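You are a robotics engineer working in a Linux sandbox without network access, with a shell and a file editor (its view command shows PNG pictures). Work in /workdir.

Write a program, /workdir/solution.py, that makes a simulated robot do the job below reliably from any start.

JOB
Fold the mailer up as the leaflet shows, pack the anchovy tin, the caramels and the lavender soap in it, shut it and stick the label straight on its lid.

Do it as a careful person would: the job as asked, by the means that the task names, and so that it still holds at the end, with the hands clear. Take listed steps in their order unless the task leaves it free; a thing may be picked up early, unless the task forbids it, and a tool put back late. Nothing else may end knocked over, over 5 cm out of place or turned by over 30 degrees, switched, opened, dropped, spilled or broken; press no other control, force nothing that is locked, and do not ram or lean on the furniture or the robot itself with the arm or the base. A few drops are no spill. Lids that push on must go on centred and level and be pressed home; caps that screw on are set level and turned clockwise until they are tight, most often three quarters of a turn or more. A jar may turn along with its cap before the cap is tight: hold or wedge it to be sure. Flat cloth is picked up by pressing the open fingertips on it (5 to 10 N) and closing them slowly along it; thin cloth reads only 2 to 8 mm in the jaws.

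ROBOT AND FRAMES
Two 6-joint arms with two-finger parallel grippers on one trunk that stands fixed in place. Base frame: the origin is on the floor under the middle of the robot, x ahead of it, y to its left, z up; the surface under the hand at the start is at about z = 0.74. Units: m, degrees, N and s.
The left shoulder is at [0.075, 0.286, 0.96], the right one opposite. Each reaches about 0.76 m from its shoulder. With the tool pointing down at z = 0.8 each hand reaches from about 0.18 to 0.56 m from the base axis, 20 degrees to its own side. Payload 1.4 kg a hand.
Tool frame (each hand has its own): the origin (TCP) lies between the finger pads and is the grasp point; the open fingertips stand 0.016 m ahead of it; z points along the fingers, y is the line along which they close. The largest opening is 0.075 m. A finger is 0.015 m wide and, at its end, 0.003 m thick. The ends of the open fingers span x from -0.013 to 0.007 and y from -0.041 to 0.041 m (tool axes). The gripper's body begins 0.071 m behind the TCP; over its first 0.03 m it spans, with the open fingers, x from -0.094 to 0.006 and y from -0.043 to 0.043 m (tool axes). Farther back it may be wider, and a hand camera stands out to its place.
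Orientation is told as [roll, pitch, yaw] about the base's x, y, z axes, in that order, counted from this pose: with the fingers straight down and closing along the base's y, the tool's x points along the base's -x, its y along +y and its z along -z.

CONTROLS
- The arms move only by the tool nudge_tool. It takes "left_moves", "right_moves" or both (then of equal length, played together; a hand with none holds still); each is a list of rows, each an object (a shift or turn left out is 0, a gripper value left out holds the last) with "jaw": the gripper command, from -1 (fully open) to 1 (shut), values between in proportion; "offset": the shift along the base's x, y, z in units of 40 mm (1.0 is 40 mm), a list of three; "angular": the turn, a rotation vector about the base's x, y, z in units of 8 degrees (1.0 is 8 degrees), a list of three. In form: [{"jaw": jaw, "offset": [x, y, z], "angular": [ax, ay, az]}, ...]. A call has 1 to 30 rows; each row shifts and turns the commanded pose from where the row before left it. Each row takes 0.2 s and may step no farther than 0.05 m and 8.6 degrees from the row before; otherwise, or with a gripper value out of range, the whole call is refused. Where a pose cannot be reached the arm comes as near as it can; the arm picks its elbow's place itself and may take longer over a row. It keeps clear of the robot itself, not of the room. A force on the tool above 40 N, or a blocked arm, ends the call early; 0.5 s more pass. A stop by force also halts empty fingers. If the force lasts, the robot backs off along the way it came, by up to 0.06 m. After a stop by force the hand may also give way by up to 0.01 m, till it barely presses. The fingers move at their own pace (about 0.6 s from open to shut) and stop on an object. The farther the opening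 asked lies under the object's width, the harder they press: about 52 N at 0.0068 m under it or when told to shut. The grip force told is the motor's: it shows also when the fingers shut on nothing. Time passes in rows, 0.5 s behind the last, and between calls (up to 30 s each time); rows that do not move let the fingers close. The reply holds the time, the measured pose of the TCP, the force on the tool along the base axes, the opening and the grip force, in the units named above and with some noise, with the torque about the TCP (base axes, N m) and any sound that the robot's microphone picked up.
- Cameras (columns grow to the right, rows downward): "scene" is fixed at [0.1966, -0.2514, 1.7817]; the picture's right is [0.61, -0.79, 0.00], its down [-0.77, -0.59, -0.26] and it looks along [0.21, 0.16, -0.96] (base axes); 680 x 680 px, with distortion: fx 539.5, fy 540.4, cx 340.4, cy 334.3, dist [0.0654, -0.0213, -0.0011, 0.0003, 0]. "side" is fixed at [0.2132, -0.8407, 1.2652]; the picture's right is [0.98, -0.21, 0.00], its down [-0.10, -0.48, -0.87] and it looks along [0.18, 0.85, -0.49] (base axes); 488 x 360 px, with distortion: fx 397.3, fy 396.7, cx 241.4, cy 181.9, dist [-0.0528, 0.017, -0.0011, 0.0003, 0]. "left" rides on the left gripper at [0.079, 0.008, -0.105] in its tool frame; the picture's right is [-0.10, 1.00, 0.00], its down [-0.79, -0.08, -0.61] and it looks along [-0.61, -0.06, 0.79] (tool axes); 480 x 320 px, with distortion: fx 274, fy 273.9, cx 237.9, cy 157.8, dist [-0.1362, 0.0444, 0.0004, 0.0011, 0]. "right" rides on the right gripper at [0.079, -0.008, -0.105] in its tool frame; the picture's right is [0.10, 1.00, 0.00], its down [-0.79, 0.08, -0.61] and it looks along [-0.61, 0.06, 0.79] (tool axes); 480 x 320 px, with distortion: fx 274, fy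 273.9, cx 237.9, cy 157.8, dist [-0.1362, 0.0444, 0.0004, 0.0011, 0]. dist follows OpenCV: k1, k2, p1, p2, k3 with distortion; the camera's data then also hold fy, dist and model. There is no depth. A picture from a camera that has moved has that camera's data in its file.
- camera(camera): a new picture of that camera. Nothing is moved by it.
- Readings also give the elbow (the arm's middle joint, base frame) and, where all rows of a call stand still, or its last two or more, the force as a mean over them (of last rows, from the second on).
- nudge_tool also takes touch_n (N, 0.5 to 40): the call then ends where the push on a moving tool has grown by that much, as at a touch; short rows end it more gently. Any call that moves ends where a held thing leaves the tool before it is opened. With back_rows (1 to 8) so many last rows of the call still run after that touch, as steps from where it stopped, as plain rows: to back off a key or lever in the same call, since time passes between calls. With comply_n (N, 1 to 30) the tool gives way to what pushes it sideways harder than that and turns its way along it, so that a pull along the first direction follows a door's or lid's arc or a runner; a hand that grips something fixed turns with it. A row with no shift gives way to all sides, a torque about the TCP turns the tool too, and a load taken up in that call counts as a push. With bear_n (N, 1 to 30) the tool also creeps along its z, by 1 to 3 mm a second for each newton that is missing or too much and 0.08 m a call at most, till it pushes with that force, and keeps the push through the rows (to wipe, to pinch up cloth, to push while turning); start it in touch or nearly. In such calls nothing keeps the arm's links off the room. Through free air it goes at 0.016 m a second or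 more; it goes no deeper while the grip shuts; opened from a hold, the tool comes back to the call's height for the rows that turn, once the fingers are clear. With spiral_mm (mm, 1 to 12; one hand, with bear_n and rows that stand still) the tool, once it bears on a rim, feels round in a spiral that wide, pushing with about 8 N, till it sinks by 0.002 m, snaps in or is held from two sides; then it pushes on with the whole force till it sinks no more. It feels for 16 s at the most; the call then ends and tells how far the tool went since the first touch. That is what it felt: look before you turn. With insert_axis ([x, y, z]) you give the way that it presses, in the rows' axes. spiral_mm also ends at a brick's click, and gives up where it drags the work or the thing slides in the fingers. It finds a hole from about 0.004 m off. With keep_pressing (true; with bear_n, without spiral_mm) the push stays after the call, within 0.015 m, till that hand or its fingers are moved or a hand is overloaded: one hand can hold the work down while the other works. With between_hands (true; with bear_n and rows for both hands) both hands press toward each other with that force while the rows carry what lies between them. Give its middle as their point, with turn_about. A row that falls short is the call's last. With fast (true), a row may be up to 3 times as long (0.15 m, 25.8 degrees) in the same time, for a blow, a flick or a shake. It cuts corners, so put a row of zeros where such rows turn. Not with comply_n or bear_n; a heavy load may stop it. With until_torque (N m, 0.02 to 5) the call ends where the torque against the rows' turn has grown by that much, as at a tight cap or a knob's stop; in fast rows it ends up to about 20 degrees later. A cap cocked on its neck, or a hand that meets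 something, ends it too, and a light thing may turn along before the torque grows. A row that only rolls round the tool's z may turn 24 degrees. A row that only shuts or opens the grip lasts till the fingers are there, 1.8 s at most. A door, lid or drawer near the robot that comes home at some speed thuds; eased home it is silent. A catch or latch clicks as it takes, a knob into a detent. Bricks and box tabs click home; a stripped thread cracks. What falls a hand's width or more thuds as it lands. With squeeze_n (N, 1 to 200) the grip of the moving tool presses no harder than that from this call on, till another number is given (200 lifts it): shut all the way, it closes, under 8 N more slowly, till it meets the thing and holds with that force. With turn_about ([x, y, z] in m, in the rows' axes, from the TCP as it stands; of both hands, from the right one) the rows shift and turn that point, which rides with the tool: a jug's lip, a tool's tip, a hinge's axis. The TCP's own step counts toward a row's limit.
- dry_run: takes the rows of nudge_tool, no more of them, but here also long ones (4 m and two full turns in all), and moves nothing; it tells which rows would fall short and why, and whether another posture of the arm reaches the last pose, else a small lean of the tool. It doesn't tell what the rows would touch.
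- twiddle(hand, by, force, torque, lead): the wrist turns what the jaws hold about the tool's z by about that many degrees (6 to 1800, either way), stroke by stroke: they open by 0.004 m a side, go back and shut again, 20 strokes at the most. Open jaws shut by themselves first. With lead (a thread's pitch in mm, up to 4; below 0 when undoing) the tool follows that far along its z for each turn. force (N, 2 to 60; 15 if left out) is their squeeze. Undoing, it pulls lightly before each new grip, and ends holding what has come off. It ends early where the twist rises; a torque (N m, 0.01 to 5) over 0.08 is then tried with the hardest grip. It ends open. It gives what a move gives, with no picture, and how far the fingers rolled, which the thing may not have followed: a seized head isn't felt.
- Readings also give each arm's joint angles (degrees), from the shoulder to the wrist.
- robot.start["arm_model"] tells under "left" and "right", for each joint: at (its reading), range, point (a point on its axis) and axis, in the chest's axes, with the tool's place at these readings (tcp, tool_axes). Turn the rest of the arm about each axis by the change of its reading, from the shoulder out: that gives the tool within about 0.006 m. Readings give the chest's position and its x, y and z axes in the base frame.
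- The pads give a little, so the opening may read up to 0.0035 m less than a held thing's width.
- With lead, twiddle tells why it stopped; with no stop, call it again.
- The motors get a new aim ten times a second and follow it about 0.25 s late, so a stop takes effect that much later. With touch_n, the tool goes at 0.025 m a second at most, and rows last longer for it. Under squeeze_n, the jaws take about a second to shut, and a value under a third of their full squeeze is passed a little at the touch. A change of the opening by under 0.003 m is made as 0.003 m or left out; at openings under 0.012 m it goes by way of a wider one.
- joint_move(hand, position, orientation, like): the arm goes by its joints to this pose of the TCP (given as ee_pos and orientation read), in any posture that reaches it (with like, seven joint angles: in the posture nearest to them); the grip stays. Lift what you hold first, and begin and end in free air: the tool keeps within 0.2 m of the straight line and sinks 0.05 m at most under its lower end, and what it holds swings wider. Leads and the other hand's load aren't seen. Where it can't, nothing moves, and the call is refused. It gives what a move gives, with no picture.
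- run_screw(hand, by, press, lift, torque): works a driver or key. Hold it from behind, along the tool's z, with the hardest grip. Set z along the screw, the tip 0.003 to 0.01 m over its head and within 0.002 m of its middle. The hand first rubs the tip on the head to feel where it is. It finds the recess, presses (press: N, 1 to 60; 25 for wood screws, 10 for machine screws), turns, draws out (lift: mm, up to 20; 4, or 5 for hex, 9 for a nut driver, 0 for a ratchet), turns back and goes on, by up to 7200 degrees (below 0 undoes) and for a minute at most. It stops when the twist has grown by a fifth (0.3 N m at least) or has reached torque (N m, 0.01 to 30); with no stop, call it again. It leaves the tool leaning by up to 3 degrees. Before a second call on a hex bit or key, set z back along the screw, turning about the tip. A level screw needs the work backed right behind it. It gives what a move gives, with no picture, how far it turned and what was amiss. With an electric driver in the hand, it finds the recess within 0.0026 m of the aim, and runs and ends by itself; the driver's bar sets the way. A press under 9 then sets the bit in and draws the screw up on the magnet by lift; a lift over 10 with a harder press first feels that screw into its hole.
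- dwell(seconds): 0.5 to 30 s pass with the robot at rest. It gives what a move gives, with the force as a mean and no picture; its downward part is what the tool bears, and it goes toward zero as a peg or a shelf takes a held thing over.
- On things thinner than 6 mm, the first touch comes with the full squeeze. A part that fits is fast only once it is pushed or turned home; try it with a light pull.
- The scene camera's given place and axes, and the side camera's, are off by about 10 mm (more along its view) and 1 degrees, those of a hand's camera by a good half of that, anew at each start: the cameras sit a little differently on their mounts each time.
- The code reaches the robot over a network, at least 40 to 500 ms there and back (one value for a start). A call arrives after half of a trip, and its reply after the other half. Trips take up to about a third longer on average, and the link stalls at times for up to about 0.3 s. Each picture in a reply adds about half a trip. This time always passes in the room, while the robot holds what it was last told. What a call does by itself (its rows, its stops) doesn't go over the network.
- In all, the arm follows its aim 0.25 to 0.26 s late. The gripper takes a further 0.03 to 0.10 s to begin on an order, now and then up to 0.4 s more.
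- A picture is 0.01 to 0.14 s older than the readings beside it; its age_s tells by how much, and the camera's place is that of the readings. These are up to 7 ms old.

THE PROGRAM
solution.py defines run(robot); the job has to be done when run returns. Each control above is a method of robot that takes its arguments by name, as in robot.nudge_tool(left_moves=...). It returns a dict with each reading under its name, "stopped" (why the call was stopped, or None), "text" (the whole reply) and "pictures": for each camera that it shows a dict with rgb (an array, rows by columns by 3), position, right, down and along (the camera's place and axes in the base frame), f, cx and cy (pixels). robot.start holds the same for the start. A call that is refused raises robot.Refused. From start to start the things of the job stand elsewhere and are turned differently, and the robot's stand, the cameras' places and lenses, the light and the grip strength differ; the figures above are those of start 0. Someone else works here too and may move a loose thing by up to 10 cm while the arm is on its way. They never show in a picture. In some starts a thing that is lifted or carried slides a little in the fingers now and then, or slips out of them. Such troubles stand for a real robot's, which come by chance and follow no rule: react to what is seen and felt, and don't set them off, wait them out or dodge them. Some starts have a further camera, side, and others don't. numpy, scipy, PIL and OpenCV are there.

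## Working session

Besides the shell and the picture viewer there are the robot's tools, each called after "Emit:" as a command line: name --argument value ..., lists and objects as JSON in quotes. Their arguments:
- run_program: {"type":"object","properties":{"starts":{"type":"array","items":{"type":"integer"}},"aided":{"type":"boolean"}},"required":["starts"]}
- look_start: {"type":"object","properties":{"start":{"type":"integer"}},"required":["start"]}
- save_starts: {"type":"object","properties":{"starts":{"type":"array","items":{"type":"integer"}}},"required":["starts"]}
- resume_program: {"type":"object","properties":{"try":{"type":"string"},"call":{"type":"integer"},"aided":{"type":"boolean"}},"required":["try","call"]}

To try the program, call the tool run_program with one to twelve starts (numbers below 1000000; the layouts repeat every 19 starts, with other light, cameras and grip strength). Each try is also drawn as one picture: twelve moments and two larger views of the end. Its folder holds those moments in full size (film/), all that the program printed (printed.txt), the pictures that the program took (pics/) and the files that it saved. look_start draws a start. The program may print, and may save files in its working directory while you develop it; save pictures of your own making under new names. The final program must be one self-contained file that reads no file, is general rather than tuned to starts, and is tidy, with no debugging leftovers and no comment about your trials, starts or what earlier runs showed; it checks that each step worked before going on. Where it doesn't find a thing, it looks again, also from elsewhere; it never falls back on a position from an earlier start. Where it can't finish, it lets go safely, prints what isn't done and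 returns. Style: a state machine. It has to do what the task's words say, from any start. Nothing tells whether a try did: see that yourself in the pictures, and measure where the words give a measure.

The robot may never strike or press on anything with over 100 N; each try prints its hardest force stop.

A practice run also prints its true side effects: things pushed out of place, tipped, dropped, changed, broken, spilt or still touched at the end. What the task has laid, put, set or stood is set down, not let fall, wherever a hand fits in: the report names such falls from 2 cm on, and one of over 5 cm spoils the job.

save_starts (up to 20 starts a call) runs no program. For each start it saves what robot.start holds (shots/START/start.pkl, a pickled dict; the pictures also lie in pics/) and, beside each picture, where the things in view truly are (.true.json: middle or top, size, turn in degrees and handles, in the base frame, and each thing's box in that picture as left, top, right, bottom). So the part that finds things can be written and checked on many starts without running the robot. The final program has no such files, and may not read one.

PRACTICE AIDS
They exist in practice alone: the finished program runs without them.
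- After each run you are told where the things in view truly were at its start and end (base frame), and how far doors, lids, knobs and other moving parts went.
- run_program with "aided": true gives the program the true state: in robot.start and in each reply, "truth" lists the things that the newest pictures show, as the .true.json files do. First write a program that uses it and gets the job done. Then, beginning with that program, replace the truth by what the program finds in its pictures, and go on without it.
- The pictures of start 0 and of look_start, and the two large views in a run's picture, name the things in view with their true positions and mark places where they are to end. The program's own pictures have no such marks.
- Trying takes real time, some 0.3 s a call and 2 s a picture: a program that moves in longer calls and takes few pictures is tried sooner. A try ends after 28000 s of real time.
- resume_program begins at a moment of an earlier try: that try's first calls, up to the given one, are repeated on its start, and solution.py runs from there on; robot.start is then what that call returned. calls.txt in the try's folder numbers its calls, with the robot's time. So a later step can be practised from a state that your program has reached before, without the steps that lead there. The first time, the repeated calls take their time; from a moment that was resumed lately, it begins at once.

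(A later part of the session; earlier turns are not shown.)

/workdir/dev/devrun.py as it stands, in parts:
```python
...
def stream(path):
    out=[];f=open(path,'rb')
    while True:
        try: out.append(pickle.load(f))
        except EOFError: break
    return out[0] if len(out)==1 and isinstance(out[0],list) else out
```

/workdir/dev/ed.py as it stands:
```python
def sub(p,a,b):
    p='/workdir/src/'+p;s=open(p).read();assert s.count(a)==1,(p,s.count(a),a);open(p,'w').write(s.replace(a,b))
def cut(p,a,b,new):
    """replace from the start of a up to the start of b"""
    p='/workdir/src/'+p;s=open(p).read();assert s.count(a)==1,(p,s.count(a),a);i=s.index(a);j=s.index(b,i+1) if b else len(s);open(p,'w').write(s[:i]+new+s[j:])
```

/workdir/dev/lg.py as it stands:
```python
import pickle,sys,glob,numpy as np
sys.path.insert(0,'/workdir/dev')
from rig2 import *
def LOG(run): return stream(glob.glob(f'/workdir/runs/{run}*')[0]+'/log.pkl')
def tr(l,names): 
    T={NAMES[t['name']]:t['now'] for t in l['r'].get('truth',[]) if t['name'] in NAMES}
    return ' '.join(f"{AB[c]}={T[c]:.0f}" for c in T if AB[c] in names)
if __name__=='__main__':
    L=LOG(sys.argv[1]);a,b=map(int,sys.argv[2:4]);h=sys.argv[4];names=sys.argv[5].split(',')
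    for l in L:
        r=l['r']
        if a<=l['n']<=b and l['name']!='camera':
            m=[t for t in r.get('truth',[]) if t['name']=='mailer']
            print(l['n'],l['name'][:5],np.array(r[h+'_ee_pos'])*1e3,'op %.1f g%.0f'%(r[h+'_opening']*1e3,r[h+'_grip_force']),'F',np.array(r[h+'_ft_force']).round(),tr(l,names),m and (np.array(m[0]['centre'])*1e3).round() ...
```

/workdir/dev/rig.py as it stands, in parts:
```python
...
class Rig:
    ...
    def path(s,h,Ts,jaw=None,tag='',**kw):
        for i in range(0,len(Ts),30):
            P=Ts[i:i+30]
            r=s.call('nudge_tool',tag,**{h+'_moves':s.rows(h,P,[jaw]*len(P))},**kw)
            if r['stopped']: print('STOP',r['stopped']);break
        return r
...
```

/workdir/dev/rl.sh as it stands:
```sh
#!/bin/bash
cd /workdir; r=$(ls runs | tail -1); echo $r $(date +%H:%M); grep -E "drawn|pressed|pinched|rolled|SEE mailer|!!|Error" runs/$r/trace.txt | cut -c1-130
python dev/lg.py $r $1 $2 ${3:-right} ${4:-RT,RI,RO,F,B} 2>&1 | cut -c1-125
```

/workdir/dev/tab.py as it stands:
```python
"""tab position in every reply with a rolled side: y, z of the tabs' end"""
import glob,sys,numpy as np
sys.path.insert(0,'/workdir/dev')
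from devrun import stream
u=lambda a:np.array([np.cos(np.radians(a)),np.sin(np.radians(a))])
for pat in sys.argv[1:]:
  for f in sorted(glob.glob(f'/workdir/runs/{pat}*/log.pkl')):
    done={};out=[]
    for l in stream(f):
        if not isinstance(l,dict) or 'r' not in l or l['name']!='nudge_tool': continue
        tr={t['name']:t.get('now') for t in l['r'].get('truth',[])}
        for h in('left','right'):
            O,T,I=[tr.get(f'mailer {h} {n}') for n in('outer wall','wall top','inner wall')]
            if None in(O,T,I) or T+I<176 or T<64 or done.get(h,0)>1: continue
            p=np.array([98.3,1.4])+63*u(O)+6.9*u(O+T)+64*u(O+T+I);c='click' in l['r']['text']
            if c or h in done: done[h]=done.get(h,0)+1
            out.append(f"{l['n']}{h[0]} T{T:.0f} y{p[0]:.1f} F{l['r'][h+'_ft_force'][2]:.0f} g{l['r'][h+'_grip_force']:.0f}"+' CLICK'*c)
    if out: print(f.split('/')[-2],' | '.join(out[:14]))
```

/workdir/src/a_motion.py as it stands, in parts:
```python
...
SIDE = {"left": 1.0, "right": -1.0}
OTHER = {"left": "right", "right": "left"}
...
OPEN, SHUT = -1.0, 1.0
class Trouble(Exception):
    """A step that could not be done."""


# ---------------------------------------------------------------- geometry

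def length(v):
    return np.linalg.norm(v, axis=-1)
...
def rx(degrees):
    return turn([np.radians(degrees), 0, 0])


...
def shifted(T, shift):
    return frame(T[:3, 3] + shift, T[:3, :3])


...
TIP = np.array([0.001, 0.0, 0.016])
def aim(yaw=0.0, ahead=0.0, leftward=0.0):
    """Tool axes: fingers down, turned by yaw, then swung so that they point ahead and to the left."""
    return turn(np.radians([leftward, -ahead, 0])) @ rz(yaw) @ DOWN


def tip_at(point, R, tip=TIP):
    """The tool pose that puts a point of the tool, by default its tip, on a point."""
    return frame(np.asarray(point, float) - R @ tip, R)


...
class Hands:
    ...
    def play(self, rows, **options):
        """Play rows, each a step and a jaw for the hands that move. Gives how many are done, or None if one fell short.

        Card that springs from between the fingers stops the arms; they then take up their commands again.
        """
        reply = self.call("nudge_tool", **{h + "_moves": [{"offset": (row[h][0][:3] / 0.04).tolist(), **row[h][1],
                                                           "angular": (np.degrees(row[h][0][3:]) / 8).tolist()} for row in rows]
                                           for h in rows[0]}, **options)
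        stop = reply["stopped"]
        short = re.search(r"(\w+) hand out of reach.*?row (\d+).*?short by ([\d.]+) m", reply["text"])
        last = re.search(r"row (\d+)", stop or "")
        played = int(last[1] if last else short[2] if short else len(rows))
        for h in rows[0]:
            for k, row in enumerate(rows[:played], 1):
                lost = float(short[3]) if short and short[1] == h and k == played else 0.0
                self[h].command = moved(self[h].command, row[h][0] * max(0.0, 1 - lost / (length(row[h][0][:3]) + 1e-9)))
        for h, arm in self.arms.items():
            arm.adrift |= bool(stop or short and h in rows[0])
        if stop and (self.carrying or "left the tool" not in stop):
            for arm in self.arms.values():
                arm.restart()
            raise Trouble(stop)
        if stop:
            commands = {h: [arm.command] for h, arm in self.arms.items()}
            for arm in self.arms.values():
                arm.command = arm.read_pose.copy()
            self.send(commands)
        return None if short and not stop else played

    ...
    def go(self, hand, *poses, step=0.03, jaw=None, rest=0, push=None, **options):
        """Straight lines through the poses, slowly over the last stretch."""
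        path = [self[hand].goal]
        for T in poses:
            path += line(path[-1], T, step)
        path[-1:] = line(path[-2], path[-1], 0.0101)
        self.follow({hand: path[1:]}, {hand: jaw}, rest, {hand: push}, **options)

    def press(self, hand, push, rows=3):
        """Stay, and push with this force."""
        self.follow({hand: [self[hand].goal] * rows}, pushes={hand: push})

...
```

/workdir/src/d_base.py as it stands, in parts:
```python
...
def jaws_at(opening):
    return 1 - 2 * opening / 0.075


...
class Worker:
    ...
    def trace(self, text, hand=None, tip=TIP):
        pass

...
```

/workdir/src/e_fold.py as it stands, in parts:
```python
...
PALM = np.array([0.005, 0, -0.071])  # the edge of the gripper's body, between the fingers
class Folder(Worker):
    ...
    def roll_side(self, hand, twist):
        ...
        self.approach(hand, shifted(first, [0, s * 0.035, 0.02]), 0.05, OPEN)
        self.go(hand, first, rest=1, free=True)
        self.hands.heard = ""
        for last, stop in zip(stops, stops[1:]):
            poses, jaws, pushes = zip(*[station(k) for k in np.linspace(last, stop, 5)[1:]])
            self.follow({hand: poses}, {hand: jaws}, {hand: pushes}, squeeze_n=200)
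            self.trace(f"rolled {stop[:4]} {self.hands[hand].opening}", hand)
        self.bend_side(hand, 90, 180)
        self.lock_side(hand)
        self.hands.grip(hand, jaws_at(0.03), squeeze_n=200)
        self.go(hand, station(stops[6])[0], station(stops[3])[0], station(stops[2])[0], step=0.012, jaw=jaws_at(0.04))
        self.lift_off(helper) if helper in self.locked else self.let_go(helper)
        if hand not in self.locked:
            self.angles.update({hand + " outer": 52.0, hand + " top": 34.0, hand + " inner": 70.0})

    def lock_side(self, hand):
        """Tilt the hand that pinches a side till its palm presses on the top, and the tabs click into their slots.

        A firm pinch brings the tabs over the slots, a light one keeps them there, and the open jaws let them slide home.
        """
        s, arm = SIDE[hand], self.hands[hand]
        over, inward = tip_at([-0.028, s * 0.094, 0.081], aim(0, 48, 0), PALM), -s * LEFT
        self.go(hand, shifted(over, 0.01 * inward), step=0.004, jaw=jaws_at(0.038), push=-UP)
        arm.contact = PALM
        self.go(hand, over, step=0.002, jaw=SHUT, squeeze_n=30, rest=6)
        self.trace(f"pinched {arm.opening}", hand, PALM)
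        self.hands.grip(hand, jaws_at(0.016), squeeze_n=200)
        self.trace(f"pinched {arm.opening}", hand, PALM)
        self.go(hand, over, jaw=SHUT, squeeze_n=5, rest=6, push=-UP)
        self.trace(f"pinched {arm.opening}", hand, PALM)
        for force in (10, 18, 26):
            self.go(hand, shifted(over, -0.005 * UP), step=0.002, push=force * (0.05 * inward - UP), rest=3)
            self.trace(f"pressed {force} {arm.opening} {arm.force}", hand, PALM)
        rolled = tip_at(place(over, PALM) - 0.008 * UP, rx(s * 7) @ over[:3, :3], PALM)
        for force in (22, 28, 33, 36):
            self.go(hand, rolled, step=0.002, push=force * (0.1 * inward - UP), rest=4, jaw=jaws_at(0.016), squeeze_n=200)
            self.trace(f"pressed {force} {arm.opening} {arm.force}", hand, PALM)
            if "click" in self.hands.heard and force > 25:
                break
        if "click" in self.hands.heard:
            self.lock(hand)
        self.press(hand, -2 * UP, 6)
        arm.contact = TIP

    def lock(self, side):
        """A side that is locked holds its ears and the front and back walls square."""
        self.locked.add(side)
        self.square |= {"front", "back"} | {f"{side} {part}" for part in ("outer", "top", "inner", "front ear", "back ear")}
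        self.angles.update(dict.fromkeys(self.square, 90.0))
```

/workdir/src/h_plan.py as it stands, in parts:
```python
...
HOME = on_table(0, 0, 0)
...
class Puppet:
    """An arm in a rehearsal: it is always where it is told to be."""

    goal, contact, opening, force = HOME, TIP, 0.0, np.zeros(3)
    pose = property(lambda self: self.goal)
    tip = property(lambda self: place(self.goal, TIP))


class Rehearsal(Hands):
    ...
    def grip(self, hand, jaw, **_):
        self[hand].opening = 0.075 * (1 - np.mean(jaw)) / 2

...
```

Emit:
resume_program --try "077_start5" --call 549 --aided true

```text
start 5: the program ran to its end; ended at 990 s after 61 calls; force stops 1, the hardest at 43 N; side effects: none; picture: runs/092_start5/film.png
truly, at the start (base frame, m): mailer middle [0.387, -0.059, 0.741], turned -102.0 degrees; anchovy tin middle [0.393, 0.273, 0.749], turned -74.0 degrees; mailer inside top [0.391, -0.06, 0.743], turned -102.0 degrees; caramels middle [0.613, 0.199, 0.749], turned 107.0 degrees; lavender soap middle [0.326, -0.37, 0.749], turned 77.0 degrees; label middle [0.448, -0.416, 0.815], turned -95.0 degrees; mailer left front ear middle [0.326, 0.078, 0.741], turned to -0.0 degrees (shut 90.0, open 0.0); mailer front wall middle [0.299, -0.04, 0.741], turned to 0.0 degrees (shut 90.0, open 0.0); mailer left outer wall middle [0.415, 0.068, 0.741], turned to -0.0 degrees (shut 90.0, open 0.0); mailer right front ear middle [0.274, -0.159, 0.741], turned to -0.0 degrees (shut 90.0, open 0.0); mailer left wall top middle [0.422, 0.102, 0.741], turned to 0.0 degrees (shut 90.0, open 0.0); mailer right outer wall middle [0.359, -0.186, 0.741], turned to -0.0 degrees (shut 90.0, open 0.0); mailer right wall top middle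 [0.352, -0.22, 0.741], turned to 0.0 degrees (shut 90.0, open 0.0); mailer left inner wall middle [0.429, 0.135, 0.741], turned to 0.0 degrees (shut 90.0, open 0.0); mailer right inner wall middle [0.345, -0.254, 0.741], turned to 0.0 degrees (shut 90.0, open 0.0); mailer right back ear middle [0.448, -0.197, 0.741], turned to 0.0 degrees (shut 90.0, open 0.0)
truly, at the end (base frame, m): mailer middle [0.391, -0.006, 0.742], turned -90.0 degrees; anchovy tin middle [0.344, 0.448, 0.749], turned -74.0 degrees; mailer inside top [0.395, -0.006, 0.743], turned -90.0 degrees; caramels middle [0.613, 0.199, 0.749], turned 107.0 degrees; lavender soap middle [0.326, -0.37, 0.749], turned 77.0 degrees; label middle [0.448, -0.416, 0.815], turned -95.0 degrees; mailer left inner wall middle [0.389, 0.194, 0.742], turned to 0.1 degrees (shut 90.0, open 0.0); mailer left lid wing middle [0.455, 0.105, 0.862], turned to -0.8 degrees (shut 90.0, open 0.0); mailer right wall top middle [0.391, -0.101, 0.804], turned to 91.4 degrees (shut 90.0, open 0.0); mailer right lid wing middle [0.456, -0.115, 0.862], turned to 0.0 degrees (shut 90.0, open 0.0); mailer left wall top middle [0.389, 0.159, 0.742], turned to 0.5 degrees (shut 90.0, open 0.0); mailer left front ear middle [0.356, 0.092, 0.773], turned to 82.9 degrees (shut 90.0, open 0.0); mailer right outer wall middle [0.391, -0.104, 0.773], turned to 89.5 degrees (shut 90.0, open 0.0); mailer left outer wall middle [0.389, 0.124, 0.741], turned to -0.0 degrees (shut 90.0, open 0.0); mailer right inner wall middle [0.391, -0.097, 0.773], turned to 87.9 degrees (shut 90.0, open 0.0); mailer left back ear middle [0.424, 0.095, 0.773], turned to 79.0 degrees (shut 90.0, open 0.0)
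truly, parts that move: mailer left front ear turns from 90 (shut) to 0 (open) degrees: -0 at the start, -0 to 91.8 on the way, 82.9 at the end; mailer front wall turns from 90 (shut) to 0 (open) degrees: 0 at the start, 0 to 92.3 on the way, 87.9 at the end; mailer left outer wall turns from 90 (shut) to 0 (open) degrees: -0 at the start, -0 to 0.4 on the way, -0 at the end; mailer right front ear turns from 90 (shut) to 0 (open) degrees: -0 at the start, -0 to 92.4 on the way, 89.5 at the end; mailer left wall top turns from 90 (shut) to 0 (open) degrees: 0 at the start, 0 to 0.6 on the way, 0.5 at the end; mailer right outer wall turns from 90 (shut) to 0 (open) degrees: -0 at the start, -0 to 90.6 on the way, 89.5 at the end; mailer right wall top turns from 90 (shut) to 0 (open) degrees: 0 at the start, 0 to 91.7 on the way, 91.4 at the end; mailer left inner wall turns from 90 (shut) to 0 (open) degrees: 0 at the start, 0 to 0.2 on the way, 0.1 at the end
```

```bash
cd /workdir; dev/rl.sh 25 60; r=$(ls runs | tail -1); python dev/tab.py ${r:0:3}
```

```text
092_start5 14:25
  [554] SEE mailer  384 -1 y0.9 err -7 6 0.9 F=82(81) B=76(75) LFE=85(84) LBE=84(84) LW=4(5) RFE=84 RBE=84 RO=37 RT=15 RI=16(28) 0
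  [557] drawn l [-37.4 100.1  58.4] miss [8.4 0.9 0.6] felt [ 1.6 -0.6 -9.5]
  [562] drawn l [ -0.4 102.5  56. ] miss [ 1.4 -1.5  2. ] felt [  0.7  -0.7 -17.8]
  [563] drawn l [ -0.1 102.4  54.9] miss [ 1.1 -1.4  2.1] felt [  0.3  -0.9 -18.4]
  [571] SEE mailer  382 0 y1.0 err -7 6 1.0 F=88(87) B=85(85) LBE=82(79) LW=1(-1) RT=15(1) RI=16(28) 0.2s
  [578] SEE mailer  382 0 y1.0 err -7 6 1.0 RT=14(1) RI=16(28) 0.2s
  [580] rolled [150, 76, 189, 37] 0.055 r [  -7.5 -166.7   57.4] miss [-0.5 -2.8 -0.9] felt [-0.2 -0.5  0.6]
  [581] rolled [122, 85, 161, 46] 0.0548 r [  -7.3 -138.4   66.6] miss [-0.7 -3.1 -1.1] felt [-0.4 -0.1  0.4]
  [582] rolled [92, 85, 131, 46] 0.055 r [  -9.1 -109.    66.1] miss [ 1.1 -2.5 -0.6] felt [-0.3  1.2 -1.1]
  [583] rolled [85, 76, 118, 44] 0.0452 r [ -9.1 -98.8  57.9] miss [ 1.1 -2.7  2.1] felt [-0.7  1.2 -5. ]
  [584] rolled [81, 66, 108, 42] 0.0364 r [-11.7 -91.7  45.1] miss [ 3.7 -2.8  8.9] felt [-2.1 -0.8 -4.2]
  [585] rolled [77, 55, 103, 38] 0.031 r [-17.2 -88.9  37. ] miss [ 9.2 -1.1  9.5] felt [-1.  -0.4 -4.5]
  [586] rolled [74, 43, 103, 34] 0.0308 r [-17.5 -86.4  31. ] miss [11.5 -2.1  7.5] felt [ 0.2 -0.9 -3.2]
  [587] rolled [75, 31, 103, 30] 0.0272 r [-10.8 -87.   21.3] miss [14.8 -2.   9.2] felt [ 1.3 -1.3 -0.2]
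  [589] pinched 0.0086 r [-31.9 -95.1  77.9] miss [3.9 1.1 3.1] felt [-0.4 -0.7  2.8]
  [590] pinched 0.0156 r [-32.6 -94.7  77.4] miss [4.6 0.7 3.6] felt [ 0.1 -0.8  2.3]
  [591] pinched 0.0102 r [-32.1 -95.   77.8] miss [4.1 1.  3.2] felt [-0.7 -0.9  2.3]
  [592] pressed 10 0.01 [-2.6 -0.4 16.8] r [-32.  -95.5  74.6] miss [4.  1.5 1.4] felt [ 0.  -0.  -8.3]
  [593] pressed 18 0.01 [-4.  -1.5 24.6] r [-32.4 -96.1  74. ] miss [4.4 2.1 2. ] felt [ -0.3   0.4 -15.7]
  [594] pressed 26 0.01 [-4.3 -1.2 30.3] r [-36.3 -99.1  68.9] miss [8.3 5.1 7.1] felt [ -0.6   0.8 -22.1]
  !! stopped in row 2 (right hand): the force on the tool passed its limit at 43 N (the readings are from after the stop); the com
  [610] SEE mailer  383 1 y1.6 err -8 7 1.6 B=89(88) L=-3 LW=-1(-1) RFE=83(90) RO=92(90) RT=90(91) RI=90(88) 0.4s
  [610] SEE mailer  383 1 y1.6 err -8 7 1.6 RFE=82(90) RT=66(91) 0.3s
092_start5 589r T70 y91.9 F-2 g32 | 590r T70 y90.3 F-1 g0 | 591r T69 y90.3 F-0 g5 | 592r T69 y90.6 F17 g3 | 593r T69 y90.6 F25 g3 | 594r T69 y90.6 F30 g4 | 595r T91 y90.6 F7 g0 CLICK | 596r T91 y90.6 F5 g0
```

```bash
cd /workdir; cat dev/tab.py; python dev/tab.py 06 07 08 09 2>&1 | cut -c1-420 | tail -40
```

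```text
"""tab position in every reply with a rolled side: y, z of the tabs' end"""
import glob,sys,numpy as np
sys.path.insert(0,'/workdir/dev')
from devrun import stream
u=lambda a:np.array([np.cos(np.radians(a)),np.sin(np.radians(a))])
for pat in sys.argv[1:]:
  for f in sorted(glob.glob(f'/workdir/runs/{pat}*/log.pkl')):
    done={};out=[]
    for l in stream(f):
        if not isinstance(l,dict) or 'r' not in l or l['name']!='nudge_tool': continue
        tr={t['name']:t.get('now') for t in l['r'].get('truth',[])}
        for h in('left','right'):
            O,T,I=[tr.get(f'mailer {h} {n}') for n in('outer wall','wall top','inner wall')]
            if None in(O,T,I) or T+I<176 or T<64 or done.get(h,0)>1: continue
            p=np.array([98.3,1.4])+63*u(O)+6.9*u(O+T)+64*u(O+T+I);c='click' in l['r']['text']
            if c or h in done: done[h]=done.get(h,0)+1
            out.append(f"{l['n']}{h[0]} T{T:.0f} y{p[0]:.1f} F{l['r'][h+'_ft_force'][2]:.0f} g{l['r'][h+'_grip_force']:.0f}"+' CLICK'*c)
    if out: print(f.split('/')[-2],' | '.join(out[:14]))
060_start5 591l T93 y90.6 F-0 g0 | 593l T93 y90.6 F1 g0 | 594l T93 y90.6 F-1 g0 | 595l T93 y90.6 F1 g0 | 596l T93 y90.6 F-1 g0 | 597l T93 y90.6 F0 g0 | 598l T93 y90.6 F-1 g0 | 599l T93 y90.6 F1 g0 | 600l T93 y90.6 F-1 g0 | 601l T93 y90.6 F-0 g0 | 602l T93 y90.6 F0 g0 | 603l T93 y90.6 F-1 g0 | 604l T93 y90.6 F-1 g0 | 605l T93 y90.6 F-2 g0
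061_start5 592l T93 y90.6 F-2 g0 | 593l T93 y90.6 F0 g0 | 594l T93 y90.6 F-1 g0 | 595l T93 y90.6 F0 g0 | 596l T93 y90.6 F0 g0 | 598l T93 y90.6 F-2 g0 | 599l T93 y90.6 F-2 g0 | 601l T93 y90.6 F-2 g0 | 602l T93 y90.6 F-2 g0 | 603l T93 y90.6 F-0 g0 | 604l T93 y90.6 F-1 g0 | 605l T93 y90.6 F0 g0 | 606l T93 y90.6 F-1 g0 | 608l T93 y90.6 F-1 g40
062_start5 706l T93 y90.6 F-0 g40 | 708l T93 y90.6 F-0 g40 | 709l T93 y90.6 F-1 g40 | 710l T93 y90.6 F0 g40 | 711l T93 y90.6 F-1 g40 | 712l T93 y90.6 F-1 g40 | 713l T93 y90.6 F0 g40 | 714l T93 y90.6 F-0 g40 | 715l T93 y90.7 F-0 g40 | 716l T93 y90.7 F0 g41 | 717l T93 y90.7 F1 g40 | 718l T93 y90.7 F-0 g41 | 724l T93 y90.7 F0 g41 | 725l T93 y90.7 F0 g40
063_start5 706l T93 y90.6 F-0 g40 | 708l T93 y90.6 F-0 g40 | 709l T93 y90.6 F-1 g40 | 713l T93 y90.7 F0 g40 | 714l T93 y90.7 F-0 g40 | 716l T93 y90.7 F0 g41 | 717l T93 y90.7 F1 g40 | 718l T93 y90.7 F-1 g40 | 719l T93 y90.7 F-0 g40 | 720l T93 y90.7 F-1 g40 | 721l T93 y90.7 F-0 g40 | 727l T93 y90.7 F-0 g40 | 728l T93 y90.7 F-0 g40 | 732l T93 y90.7 F-1 g40
064_start5 684l T93 y90.6 F0 g40 | 686l T93 y90.6 F2 g40 | 687l T93 y90.6 F4 g40 | 688l T93 y90.6 F10 g40 | 689l T93 y90.6 F15 g40 | 690l T94 y91.3 F20 g40 | 691l T94 y91.3 F21 g40 | 693l T94 y91.4 F20 g40 | 694l T94 y91.4 F21 g40 | 695l T94 y91.4 F20 g40 | 696l T94 y91.4 F21 g41 | 697l T94 y91.4 F21 g40 | 698l T94 y91.4 F20 g40 | 699l T94 y91.4 F22 g40
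065_start5 751l T93 y90.7 F-0 g40 | 753l T93 y90.7 F-0 g40 | 755l T93 y90.7 F-0 g40 | 757l T93 y90.7 F-1 g40 | 759l T93 y90.7 F0 g40 | 761l T93 y90.7 F0 g40 | 763l T93 y90.7 F-1 g40 | 765l T93 y90.7 F-0 g40
066_start5 766l T93 y90.7 F-0 g40 | 766r T92 y90.6 F-1 g0 | 768l T93 y90.7 F0 g40 | 768r T92 y90.6 F3 g0 | 769l T93 y90.7 F-0 g40 | 769r T92 y90.6 F3 g0 | 770l T93 y90.7 F0 g40 | 770r T92 y90.6 F3 g0 | 771l T93 y90.7 F1 g40 | 771r T92 y90.6 F3 g0 | 772l T93 y90.7 F0 g40 | 772r T92 y90.6 F2 g0 | 775l T93 y90.7 F-0 g40 | 778l T93 y90.7 F-0 g40
067_start5 790l T93 y90.7 F-0 g40 | 790r T92 y90.6 F2 g19 | 791l T93 y90.7 F-0 g40 | 791r T92 y90.6 F2 g18 | 792l T93 y90.7 F0 g40 | 792r T92 y90.6 F2 g19 | 793l T93 y90.7 F-0 g40 | 793r T92 y90.6 F0 g19 | 795l T93 y90.7 F0 g40 | 795r T92 y90.6 F2 g19 | 798l T93 y90.7 F0 g40 | 798r T92 y90.6 F5 g19 | 801l T93 y90.7 F-0 g40 | 801r T92 y90.6 F-4 g0
075_start2 732r T69 y92.0 F-5 g50 | 735r T68 y91.8 F-0 g21 | 736r T68 y91.8 F0 g21 | 737r T68 y91.9 F14 g22 | 738r T68 y91.9 F19 g22 | 739r T68 y91.8 F24 g22 | 740r T68 y91.8 F26 g23 | 741r T68 y91.9 F28 g24 | 742r T69 y91.9 F27 g23 | 743r T68 y91.9 F6 g0
075_start5 648r T73 y91.9 F-3 g52 | 649r T73 y90.7 F-4 g0 | 650r T73 y90.7 F-3 g0 | 651r T73 y91.9 F-0 g8 | 652r T73 y91.8 F1 g8 | 653r T76 y91.9 F14 g10 | 654r T81 y91.8 F17 g11 CLICK | 655r T81 y91.8 F4 g9
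076_start0 700r T69 y92.0 F4 g51 | 703r T69 y90.3 F0 g7 | 704r T70 y91.8 F9 g7 | 705r T70 y91.9 F12 g7 | 706r T70 y91.8 F10 g7 | 707r T70 y91.9 F2 g5 | 708r T70 y87.5 F2 g0 | 710r T70 y91.8 F-1 g33 | 711r T71 y91.9 F9 g33 | 712r T71 y91.9 F14 g33 | 713r T71 y91.8 F21 g32 | 714r T71 y91.9 F26 g32 | 715r T71 y91.9 F-0 g32 | 716r T69 y90.4 F-1 g0
076_start9 659r T73 y91.9 F3 g50 | 660r T74 y90.7 F-1 g0 | 661r T75 y90.6 F-4 g0 | 662r T76 y91.8 F0 g28 | 663r T76 y91.8 F12 g29 | 664r T76 y91.8 F19 g28 | 665r T76 y91.8 F26 g29 | 666r T80 y91.8 F28 g28 | 667r T80 y91.8 F-0 g29 CLICK | 668r T80 y90.6 F0 g0 | 768l T72 y92.0 F-1 g50 | 769l T78 y90.7 F-2 g0 | 770l T78 y90.7 F-4 g0 | 771l T79 y91.9 F1 g29
077_start11 694r T65 y91.8 F13 g6 | 695r T67 y92.0 F5 g6 | 696r T81 y91.8 F20 g10 CLICK | 697r T81 y91.8 F18 g10
077_start13 863r T64 y91.1 F8 g13 | 908r T78 y91.8 F17 g8 | 909r T80 y91.8 F4 g8 CLICK | 910r T80 y91.8 F17 g8 | 1101l T66 y87.6 F4 g0 | 1102l T67 y88.0 F4 g0
077_start2 777r T66 y91.9 F7 g5 | 778r T66 y91.9 F13 g6 | 779r T67 y91.8 F4 g5 | 780r T70 y91.9 F18 g8 | 781r T71 y91.9 F5 g7 | 782r T71 y91.9 F2 g6 | 783r T71 y91.9 F1 g6 | 784r T71 y90.7 F-0 g3 | 785r T71 y90.7 F0 g3 | 786r T71 y90.7 F0 g0 | 787r T71 y90.7 F-3 g0 | 788r T71 y90.7 F-3 g0 | 790r T71 y90.7 F-3 g0 | 792r T71 y90.7 F-2 g0
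077_start6 720r T70 y90.2 F20 g8 | 721r T70 y90.2 F6 g8 | 722r T69 y90.1 F6 g8 | 723r T69 y90.1 F12 g7 | 724r T69 y90.2 F8 g8 | 725r T70 y90.3 F21 g10 | 726r T69 y90.2 F4 g10
077_start7 682r T65 y91.8 F2 g9 | 683r T65 y91.8 F2 g8 | 728r T68 y91.9 F2 g7 | 729r T68 y91.9 F1 g7
077_start8 844r T70 y91.8 F8 g8 | 845r T70 y91.8 F12 g8 | 846r T73 y91.8 F8 g7 | 847r T82 y90.7 F1 g0 CLICK | 848r T82 y90.7 F8 g0
077_start9 596r T67 y91.8 F8 g4 | 597r T67 y91.8 F12 g6 | 598r T68 y91.9 F6 g5 | 599r T72 y91.8 F19 g9 | 600r T74 y91.9 F7 g8 | 601r T74 y91.9 F6 g8 | 602r T74 y91.9 F9 g8 | 603r T74 y91.9 F7 g8 | 604r T80 y92.0 F19 g10 CLICK | 605r T80 y91.8 F16 g10
079_start5 579r T66 y91.9 F28 g5 | 581r T68 y91.9 F30 g5 | 583r T70 y91.9 F36 g5 | 585r T70 y91.8 F7 g4 | 586r T70 y91.8 F6 g4
081_start5 576r T65 y91.9 F29 g31 | 577r T68 y92.0 F33 g31 | 578r T70 y91.9 F20 g32
083_start5 579r T65 y91.8 F33 g7 | 580r T65 y91.9 F13 g6
084_start5 585r T67 y91.8 F34 g8 | 586r T68 y91.8 F14 g9
085_start5 586r T69 y92.0 F3 g46 | 587r T69 y92.0 F17 g46 | 588r T69 y92.0 F27 g45 | 589r T69 y91.9 F27 g17 | 590r T69 y91.9 F12 g17
087_start5 581r T64 y91.7 F15 g2 | 582r T66 y91.9 F20 g3 | 583r T68 y91.9 F24 g4 | 584r T70 y91.8 F27 g5 | 585r T70 y91.7 F30 g5 | 586r T70 y91.8 F10 g4
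088_start5 582r T67 y91.8 F24 g4 | 583r T69 y91.8 F30 g6 | 584r T71 y91.9 F34 g5 | 585r T84 y91.9 F32 g2 CLICK | 586r T94 y91.9 F4 g2
089_start5 582r T67 y91.4 F24 g4 | 583r T69 y91.6 F28 g5 | 584r T71 y91.3 F33 g5 | 585r T71 y91.6 F6 g4 | 586r T69 y91.7 F5 g3
090_start5 584r T66 y91.9 F21 g4 | 585r T68 y91.9 F25 g6 | 586r T70 y91.8 F28 g6 | 587r T71 y91.8 F33 g6 | 588r T71 y91.9 F35 g6 | 589r T71 y91.9 F8 g5
091_start5 589r T70 y91.9 F-2 g26 | 590r T70 y90.4 F12 g1 | 591r T69 y90.3 F14 g4 | 592r T69 y90.3 F19 g5 | 593r T69 y90.3 F27 g7 | 594r T69 y90.4 F29 g7 | 595r T69 y90.4 F34 g7 | 596r T69 y90.4 F37 g7 | 597r T69 y90.4 F5 g3
092_start5 589r T70 y91.9 F-2 g32 | 590r T70 y90.3 F-1 g0 | 591r T69 y90.3 F-0 g5 | 592r T69 y90.6 F17 g3 | 593r T69 y90.6 F25 g3 | 594r T69 y90.6 F30 g4 | 595r T91 y90.6 F7 g0 CLICK | 596r T91 y90.6 F5 g0
```

```bash
cd /workdir; python - <<'E'
import sys; sys.path.insert(0,'dev')
from ed import *
cut('e_fold.py','    def lock_side(self, hand):','    def lock(self, side):','''    def lock_side(self, hand, squeeze):
        """Tilt the hand that pinches a side till its palm presses on the top, and the tabs click into their slots.

        A firm pinch brings the tabs over the slots, a light one keeps them there, and the open jaws let them slide home.
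        """
        s, arm, helper = SIDE[hand], self.hands[hand], OTHER[hand]
        inward, hold = -s * LEFT, self.hands[helper].push

        def over(z, roll):
            return tip_at([-0.028, s * 0.094, z], rx(s * roll) @ aim(0, 48, 0), PALM)

        self.go(hand, shifted(over(0.081, 0), 0.01 * inward), step=0.004, jaw=jaws_at(0.038), push=-UP, squeeze_n=200)
        arm.contact = PALM
        self.go(hand, over(0.081, 0), step=0.002, jaw=SHUT, squeeze_n=30, rest=6)
        self.trace(f"pinched {arm.opening}", hand, PALM)
        self.hands.grip(hand, jaws_at(0.016), squeeze_n=200)
        self.go(hand, over(0.080, 4), step=0.002, jaw=SHUT, squeeze_n=squeeze, rest=7)
        self.trace(f"pinched {arm.opening}", hand, PALM)
        try:
            for force in (10, 17, 24):
                self.go(hand, over(0.075, 5), step=0.002, push=force * (0.1 * inward - UP), rest=3)
                self.trace(f"pressed {force} {arm.opening} {arm.force}", hand, PALM)
                if "click" in self.hands.heard:
                    break
            self.go(hand, over(0.074, 9), step=0.002, push=14 * (0.15 * inward - UP), rest=1)
            for force in (14, 20, 26, 31, 35):
                self.go(hand, over(0.073, 9), step=0.002, push=force * (0.1 * inward - UP), rest=4, jaw=jaws_at(0.016), squeeze_n=200)
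                self.trace(f"pressed {force} {arm.opening} {arm.force}", hand, PALM)
                if "click" in self.hands.heard and force > 22:
                    break
        except Overload:
            self.hands.press(helper, hold)
        if "click" in self.hands.heard:
            self.lock(hand)
        self.press(hand, -2 * UP, 6)
        arm.contact = TIP

''')
sub('e_fold.py','''        self.lock_side(hand)
''','''        for squeeze in (10, 15):
            if hand not in self.locked:
                self.lock_side(hand, squeeze)
''')
sub('a_motion.py','''    """A step that could not be done."""
''','''    """A step that could not be done."""


class Overload(Trouble):
    """The robot has stopped a move that pushed too hard."""
''')
sub('a_motion.py','''            raise Trouble(stop)''','''            raise (Overload if "passed its limit" in stop else Trouble)(stop)''')
sub('h_plan.py','''goal, contact, opening, force = HOME, TIP, 0.0, np.zeros(3)''','''goal, contact, opening, force, push = HOME, TIP, 0.0, np.zeros(3), np.zeros(3)''')
E
grep -h "passed its limit" runs/092*/trace.txt; python - <<'E'
import sys; sys.path.insert(0,'/workdir/dev')
from devrun import stream
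for l in stream('/workdir/runs/092_start5/log.pkl'):
    if isinstance(l,dict) and 'r' in l and l['r'].get('stopped'): print(l['n'],l['r']['text'][:1500])
E
```

```text
   [595] STOPPED stopped in row 2 (right hand): the force on the tool passed its limit at 43 N (the readings are from after the stop); the commanded pose is now the measured one
  !! stopped in row 2 (right hand): the force on the tool passed its limit at 43 N (the readings are from after the stop); the commanded pose is now the measured one ['go', 'go', 'follow', 'send', 'play']
While working: stopped in row 2 (right hand): the force on the tool passed its limit at 43 N (the readings are from after the stop); the commanded pose is now the measured one
595 clock: 969.6
left_ee_pos: [0.3787, 0.1482, 0.76]
left_orientation: [-33.4, 13.2, 25.8]
left_ft_force: [0.3, 2.1, 4.2]
left_wrist_torque: [0.07, -0.11, 0.04]
left_opening: 0.0
left_grip_force: 40.4
left_joint angles: [6.1, 39.8, 0.0, 118.2, 13.1, 55.4, 38.7]
left_elbow: [0.248, 0.2799, 1.1628]
right_ee_pos: [0.4178, -0.1034, 0.7612]
right_orientation: [-0.5, -45.8, -1.1]
right_ft_force: [-2.0, -0.7, 6.6]
right_wrist_torque: [0.06, 0.35, -0.04]
right_opening: 0.0162
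right_grip_force: 0.4
right_joint angles: [36.6, 32.2, 0.0, 131.0, -22.1, 116.4, 28.4]
right_elbow: [0.1892, -0.2038, 1.183]
right joints allow a turn about the tool's z of: [90.0, -150.0]
chest position: [-0.0004, 0.0001, 0.9598]
chest axes: [[1.0, 0.0, 0.0003], [0.0, 1.0, 0.0], [-0.0003, 0.0, 1.0]]
heard: click, click
stops so far: 1, the hardest at 43 N
stopped in row 2 (right hand): the force on the tool passed its limit at 43 N (the readings are from after the stop); the commanded pose is now the measured one
```

Emit:
resume_program --try "077_start5" --call 549 --aided true

```text
start 5: the program ran to its end; ended at 1000 s after 64 calls; force stops 0; side effects: none; picture: runs/093_start5/film.png
truly, at the start (base frame, m): mailer middle [0.387, -0.059, 0.741], turned -102.0 degrees; anchovy tin middle [0.393, 0.273, 0.749], turned -74.0 degrees; mailer inside top [0.391, -0.06, 0.743], turned -102.0 degrees; caramels middle [0.613, 0.199, 0.749], turned 107.0 degrees; lavender soap middle [0.326, -0.37, 0.749], turned 77.0 degrees; label middle [0.448, -0.416, 0.815], turned -95.0 degrees; mailer left front ear middle [0.326, 0.078, 0.741], turned to -0.0 degrees (shut 90.0, open 0.0); mailer front wall middle [0.299, -0.04, 0.741], turned to 0.0 degrees (shut 90.0, open 0.0); mailer left outer wall middle [0.415, 0.068, 0.741], turned to -0.0 degrees (shut 90.0, open 0.0); mailer right front ear middle [0.274, -0.159, 0.741], turned to -0.0 degrees (shut 90.0, open 0.0); mailer left wall top middle [0.422, 0.102, 0.741], turned to 0.0 degrees (shut 90.0, open 0.0); mailer right outer wall middle [0.359, -0.186, 0.741], turned to -0.0 degrees (shut 90.0, open 0.0); mailer right wall top middle [0.352, -0.22, 0.741], turned to 0.0 degrees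 (shut 90.0, open 0.0); mailer left inner wall middle [0.429, 0.135, 0.741], turned to 0.0 degrees (shut 90.0, open 0.0); mailer right inner wall middle [0.345, -0.254, 0.741], turned to 0.0 degrees (shut 90.0, open 0.0); mailer right back ear middle [0.448, -0.197, 0.741], turned to 0.0 degrees (shut 90.0, open 0.0)
truly, at the end (base frame, m): mailer middle [0.39, -0.006, 0.742], turned -90.0 degrees; anchovy tin middle [0.344, 0.448, 0.749], turned -74.0 degrees; mailer inside top [0.394, -0.006, 0.743], turned -90.0 degrees; caramels middle [0.613, 0.199, 0.749], turned 107.0 degrees; lavender soap middle [0.326, -0.37, 0.749], turned 77.0 degrees; label middle [0.448, -0.416, 0.815], turned -95.0 degrees; mailer left inner wall middle [0.389, 0.193, 0.742], turned to 0.1 degrees (shut 90.0, open 0.0); mailer left lid wing middle [0.455, 0.105, 0.862], turned to -1.4 degrees (shut 90.0, open 0.0); mailer right wall top middle [0.391, -0.101, 0.804], turned to 92.9 degrees (shut 90.0, open 0.0); mailer right lid wing middle [0.456, -0.116, 0.863], turned to 0.0 degrees (shut 90.0, open 0.0); mailer left wall top middle [0.39, 0.159, 0.742], turned to 0.5 degrees (shut 90.0, open 0.0); mailer left front ear middle [0.356, 0.092, 0.773], turned to 83.0 degrees (shut 90.0, open 0.0); mailer right outer wall middle [0.391, -0.105, 0.773], turned to 89.6 degrees (shut 90.0, open 0.0); mailer left outer wall middle [0.39, 0.124, 0.741], turned to -0.0 degrees (shut 90.0, open 0.0); mailer right inner wall middle [0.391, -0.097, 0.773], turned to 86.4 degrees (shut 90.0, open 0.0); mailer left back ear middle [0.424, 0.093, 0.773], turned to 80.3 degrees (shut 90.0, open 0.0)
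truly, parts that move: mailer left front ear turns from 90 (shut) to 0 (open) degrees: -0 at the start, -0 to 90.1 on the way, 83 at the end; mailer front wall turns from 90 (shut) to 0 (open) degrees: 0 at the start, 0 to 92.3 on the way, 88 at the end; mailer left outer wall turns from 90 (shut) to 0 (open) degrees: -0 at the start, -0 to 0.8 on the way, -0 at the end; mailer right front ear turns from 90 (shut) to 0 (open) degrees: -0 at the start, -0 to 94 on the way, 89.5 at the end; mailer left wall top turns from 90 (shut) to 0 (open) degrees: 0 at the start, 0 to 0.5 on the way, 0.5 at the end; mailer right outer wall turns from 90 (shut) to 0 (open) degrees: -0 at the start, -0 to 90.7 on the way, 89.6 at the end; mailer right wall top turns from 90 (shut) to 0 (open) degrees: 0 at the start, 0 to 94 on the way, 92.9 at the end; mailer left inner wall turns from 90 (shut) to 0 (open) degrees: 0 at the start, 0 to 0.2 on the way, 0.1 at the end
```

```bash
cd /workdir; dev/rl.sh 25 60 | tail -n +15; r=$(ls runs | tail -1); python dev/tab.py ${r:0:3}
```

```text
  [587] rolled [75, 31, 103, 30] 0.0274 r [-11.1 -87.1  21.8] miss [15.1 -1.9  8.7] felt [ 1.4 -1.3 -0.5]
  [589] pinched 0.0086 r [-31.5 -95.2  78.6] miss [3.5 1.2 2.4] felt [-0.8 -0.8  2.9]
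  [591] pinched 0.009 r [-29.9 -91.8  82.1] miss [ 1.9 -2.2 -2.1] felt [-0.1 -1.2  2.1]
  [592] pressed 10 0.0098 [-8.4 -7.4 17.2] r [-30.7 -91.8  77.7] miss [ 2.7 -2.2 -2.7] felt [ 0.3 -0.1 -8.8]
  [593] pressed 17 0.01 [-10.2  -7.3  22.6] r [-31.2 -91.1  76.3] miss [ 3.2 -2.9 -1.3] felt [  1.4   0.7 -18.8]
  [594] pressed 24 0.01 [-8.9 -5.7 27.2] r [-32.5 -92.   72.7] miss [ 4.5 -2.   2.3] felt [  1.3   1.4 -26. ]
  [596] pressed 14 0.0164 [-4.5 -3.8 14.9] r [-30.9 -90.1  71.3] miss [ 2.9 -3.9  1.7] felt [  4.    0.7 -21.6]
  [597] pressed 20 0.0164 [-4.3 -3.1 19.2] r [-31.2 -90.3  70.8] miss [ 3.2 -3.7  2.2] felt [  4.    1.3 -27.4]
  [598] pressed 26 0.0164 [-4.6 -2.4 26.9] r [-32.1 -90.1  69.5] miss [ 4.1 -3.9  3.5] felt [  4.4   1.8 -34.1]
  [613] SEE mailer  383 0 y1.4 err -7 6 1.4 F=90(88) B=90(88) L=-4 LW=-3(-1) RFE=90(90) RBE=90 RO=90(90) RT=90(93) RI=90(86) 0.3s
  [613] SEE mailer  383 1 y1.4 err -7 7 1.4 0.3s
093_start5 589r T70 y91.8 F-3 g36 | 590r T70 y90.4 F-3 g0 | 591r T70 y91.8 F4 g24 | 592r T72 y91.8 F17 g27 | 593r T73 y91.8 F23 g28 | 594r T74 y91.9 F27 g29 | 595r T80 y92.0 F16 g13 CLICK | 596r T88 y91.9 F15 g4
```

```bash
cd /workdir; ls runs | grep 077; cat dev/b1.sh dev/brief.sh; grep -nE "==|SEE mailer|!!" runs/077_start8/trace.txt | awk -F'[][]' '$2>=640' | cut -c1-150 | head -70
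```

```text
077_start0
077_start1
077_start11
077_start13
077_start2
077_start3
077_start4
077_start5
077_start6
077_start7
077_start8
077_start9
# b1.sh RUN start.. : brief of single starts, from a step on (env FROM)
r=$1; shift; for s in "$@"; do bash /workdir/dev/brief.sh ${r}_start$s 2>&1 | awk -v s="## ${r}_start$s" '/^## /{p=($0==s)} p' | sed -E "s/stopped in row [0-9]+ //g; s/the commanded pose is[^;]*//g; s/'//g; s/STOPPED [^!]*!!/!!/g; s/out of reach, approached as far as the arm can/short/g" | awk -v f="${FROM:-survey}" 'NR==1||p||index($0,f){print; if(NR>1)p=1}' | cut -c1-${W:-330}; done
# one line a step: the step, calls, what was measured afterwards
for d in /workdir/runs/$1*; do echo "## $(basename $d)"; f=$d/trace.txt; [ -f $f ] || f=$d/printed.txt
python - $f <<'P'
import sys,re
out=[];cur=None
for l in open(sys.argv[1]):
    l=l.strip();m=re.match(r'\[(\d+)\] (.*)',l);t=m[2] if m else l
    if t.startswith('=='):
        w=re.sub(r'np.float64\((\d+)\.\d+\)',r'\1',t[3:]);w=re.sub(r" the|'|,\)|\)",'',w);cur=[f'{m[1]} {w}',{},[]];out.append(cur);continue
    if cur is None: cur=['survey',{},[]];out.append(cur)
    if t.startswith('SEE mailer'):
        for k,v in re.findall(r' ([A-Z]+)=(\S+)',t): cur[1][k]=v
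        if 'UNSEEN' in t and 'UNSEEN' not in cur[2]: cur[2].append('UNSEEN')
    elif t.startswith('room ') and int(t.split()[2])<3: cur[2].append(t)
    elif t.startswith(('!!','STOPPED','to ','clearing','>>','Not done','END','The mailer','Traceback')) or 'Error' in t: cur[2].append(t[:110])
for c in out: print(c[0],'|',' '.join(f'{k}={v}' for k,v in c[1].items()),'|','; '.join(c[2][:7]+c[2][7:][-1:]))
P
done
481:  [643] SEE mailer  367 -5 y-5.1 err -18 1 -0.1 LFE=88(83) 0.3s
485:  [652] SEE mailer  368 -5 y-5.2 err -17 1 -0.2 LFE=89(83) 0.2s
489:  [661] SEE mailer  373 -1 y-2.6 err -17 -0 -0.6 LFE=89(83) 0.3s
493:  [667] == fold the left back ear in ('left', 'back', 142)
496:  [672] SEE mailer  373 -1 y-2.6 err -17 0 -0.6 RBE=83(82) 0.3s
499:  [678] SEE mailer  373 -0 y-2.6 err -17 1 0.4 0.2s
519:  [709] SEE mailer  373 -1 y-2.6 err -17 -1 -0.6 LFE=88(83) LBE=83 0.3s
522:  [709] SEE mailer  373 -1 y-2.6 err -17 -1 -0.6 LFE=87(83) 0.3s
525:  [709] == raise the right side ('right',)
528:  [714] SEE mailer  374 -1 y-2.6 err -16 -1 -0.6 0.2s
531:  [720] SEE mailer  373 -1 y-2.6 err -17 -1 -0.6 0.1s
542:  [737] SEE mailer  373 -0 y-2.7 err -17 -0 0.3 RT=12(3) RI=14(23) 0.2s
545:  [737] SEE mailer  373 -0 y-2.7 err -17 -0 0.3 RT=12(3) RI=14(23) 0.2s
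552:  [760] SEE mailer  375 0 y-2.8 err -16 0 0.2 RO=39(39) RT=12(3) RI=15(24) 0.3s
556:  [760] SEE mailer  375 0 y-2.8 err -16 0 0.2 RT=13(3) RI=14(24) 0.3s
559:  [760] == roll the right side in ('right', 3)
562:  [765] SEE mailer  374 -0 y-2.8 err -17 -0 0.2 LFE=85(83) RI=14(24) 0.2s
566:  [772] SEE mailer  374 -0 y-2.8 err -17 -0 0.2 F=82(92) B=83(83) LFE=85(91) RT=12(3) RI=13(24) 0.1s
602:  [809] SEE mailer  384 7 y-4.1 err -16 0 -0.1 F=86(86) RO=53(52) RT=41(47) RI=70(57) 0.3s
607:  [809] SEE mailer  384 7 y-4.0 err -16 -0 -0.0 RO=48(52) RT=37(47) RI=71(57) 0.3s
610:  [809] == roll the right side in ('right', 3)
613:  [814] SEE mailer  384 7 y-4.0 err -16 -0 0.0 LI=3(0) 0.2s
617:  [821] SEE mailer  388 5 y-4.6 err -17 0 0.4 F=86(92) RO=53(51) RT=39(47) 0.2s
662:  [863] SEE mailer  401 -15 y-15.2 err -17 0 -0.2 F=90(88) B=90(88) L=-2 LFE=85(55) RFE=90(90) RBE=90(90) RO=90(90) RT=90(82) RI=90(98) 2.8s
664:  [863] SEE mailer  401 -15 y-15.2 err -17 0 -0.2 LFE=85(55) RT=90(82) RI=90(98) 0.3s
667:  [863] SEE mailer  401 -15 y-15.2 err -17 0 -0.2 LFE=85(55) LBE=66 RT=90(82) RI=90(98) 0.3s
670:  [863] == fold the left back ear in ('left', 'back', 158)
673:  [868] SEE mailer  401 -15 y-15.1 err -17 0 -0.1 LFE=85(55) RT=90(82) RI=90(98) 0.3s
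676:  [874] SEE mailer  401 -15 y-15.2 err -17 -0 -0.2 LFE=85(55) RT=90(82) RI=90(98) 0.2s
693:  [900] SEE mailer  395 -54 y-17.1 err -16 1 -0.1 LFE=85(55) LBE=84 RT=90(82) RI=90(98) 3.0s
696:  [900] SEE mailer  395 -54 y-17.1 err -16 1 -0.1 LFE=85(55) RT=90(82) RI=90(98) 0.4s
699:  [900] == raise the left side ('left',)
702:  [905] SEE mailer  395 -54 y-17.0 err -16 1 0.0 LFE=85(55) RT=90(82) RI=90(98) 0.2s
705:  [911] SEE mailer  396 -53 y-17.0 err -18 1 -0.0 LFE=85(55) LBE=81(80) LI=0(1) RT=90(82) RI=90(98) 0.1s
715:  [927] SEE mailer  397 -53 y-17.1 err -17 1 -0.1 LFE=85(55) LT=11(2) LI=13(22) RT=90(82) RI=90(98) 0.2s
718:  [927] SEE mailer  397 -53 y-17.1 err -17 1 -0.1 LFE=85(55) LT=10(2) LI=13(22) RT=90(82) RI=90(98) 0.2s
725:  [950] SEE mailer  395 -56 y-14.9 err -17 1 0.1 LFE=85(66) LW=2(2) LO=36(7) LT=2(24) LI=2(23) RT=90(82) RI=90(98) 0.4s
729:  [950] SEE mailer  395 -56 y-14.9 err -17 1 0.1 LFE=84(66) LO=23(7) LT=2(24) LI=2(23) RT=90(82) RI=90(98) 0.3s
732:  [950] == raise the left side ('left',)
735:  [955] SEE mailer  395 -57 y-14.8 err -17 0 0.2 LFE=84(66) LO=21(7) RT=90(82) RI=90(98) 0.2s
738:  [961] SEE mailer  395 -56 y-14.7 err -18 -0 0.3 LFE=84(66) LO=21(7) LT=3(24) LI=3(23) RT=90(82) RI=90(98) 0.1s
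747:  [983] SEE mailer  395 -60 y-13.5 err -17 -0 -0.5 LFE=84(74) LO=83(19) LT=3(24) LI=3(23) RT=90(82) RI=90(98) 0.2s
751:  [983] SEE mailer  395 -60 y-13.6 err -17 -0 -0.6 LFE=83(74) LO=35(19) LT=-0(24) LI=-0(23) RT=90(82) RI=90(98) 0.2s
762:  [983] == roll the left side in ('left', 3)
765:  [988] SEE mailer  395 -61 y-13.5 err -17 -1 -0.5 LI=0(23) RT=90(82) RI=90(98) 0.2s
771:  [994] SEE mailer  395 -60 y-13.6 err -17 -0 -0.6 LT=0(24) LI=0(23) 1.2s
808:  [1030] SEE mailer  452 -106 y17.3 err -19 6 0.3 L=-0 LFE=82(71) LO=51(12) LT=35(22) LI=71(20) 2.8s
813:  [1030] SEE mailer  453 -108 y17.2 err -18 4 0.2 LFE=81(71) LO=17(12) LT=-2(22) LI=38(20) 0.3s
821:  [1037] SEE mailer  453 -111 y16.8 err -18 1 -0.2 LFE=81(71) 0.2s
827:  [1049] SEE mailer  425 -62 y13.3 err -17 0 0.3 LFE=81(70) LT=-2(22) 0.2s
831:  [1057] SEE mailer  425 -62 y13.3 err -17 0 0.3 LFE=81(70) 0.2s
836:  [1067] SEE mailer  390 -28 y4.2 err -17 0 0.2 LFE=81(47) LO=12(5) LT=-3(22) 0.2s
840:  [1076] SEE mailer  390 -28 y4.1 err -17 0 0.1 LFE=81(47) LO=11(5) LT=-3(22) LI=37(20) 0.2s
846:  [1087] SEE mailer  380 -8 y-0.2 err -17 -0 -0.2 LFE=81(55) LT=-2(22) LI=38(20) 0.3s
850:  [1093] == raise the left side ('left',)
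853:  [1098] SEE mailer  380 -8 y-0.0 err -17 -0 -0.0 LFE=81(55) 0.2s
856:  [1104] SEE mailer  380 -9 y-0.1 err -18 -2 -0.1 LFE=81(55) LO=8(7) LT=19(22) LI=19(20) 0.1s
863:  [1127] SEE mailer  380 -10 y2.4 err -18 -1 0.4 LFE=81(65) LO=30(12) LT=12(29) LI=14(23) 0.4s
867:  [1127] SEE mailer  380 -10 y2.2 err -18 -1 0.2 LFE=81(65) LO=15(12) LT=24(29) LI=25(23) 0.4s
870:  [1127] SEE mailer  381 -10 y2.2 err -17 -1 0.2 LFE=67(65) LT=25(29) 0.4s
873:  [1127] == fold the left front ear in ('left', 'front', 158)
876:  [1132] SEE mailer  380 -9 y2.1 err -18 -0 0.1 LT=25(29) 0.2s
881:  [1138] SEE mailer  398 -48 y4.6 err -19 0 0.6 LO=12(-0) LT=25(13) LI=26(12) 1.0s
887:  [1152] SEE mailer  402 -47 y3.7 err -17 -0 -0.3 LO=7(8) LT=22(22) LI=23(17) 0.4s
890:  [1152] SEE mailer  402 -47 y3.7 err -17 0 -0.3 LT=19(22) LI=20(17) 0.3s
906:  [1159] SEE mailer  401 -47 y3.6 err -18 -0 -0.4 0.2s
910:  [1168] SEE mailer  384 -13 y1.0 err -17 -0 0.0 0.2s
914:  [1177] SEE mailer  384 -13 y1.0 err -17 -0 -0.0 0.2s
920:  [1189] SEE mailer  383 -6 y0.8 err -18 -1 -0.2 LFE=65(65) 0.3s
924:  [1195] == fold the left front ear in ('left', 'front', 158)
```

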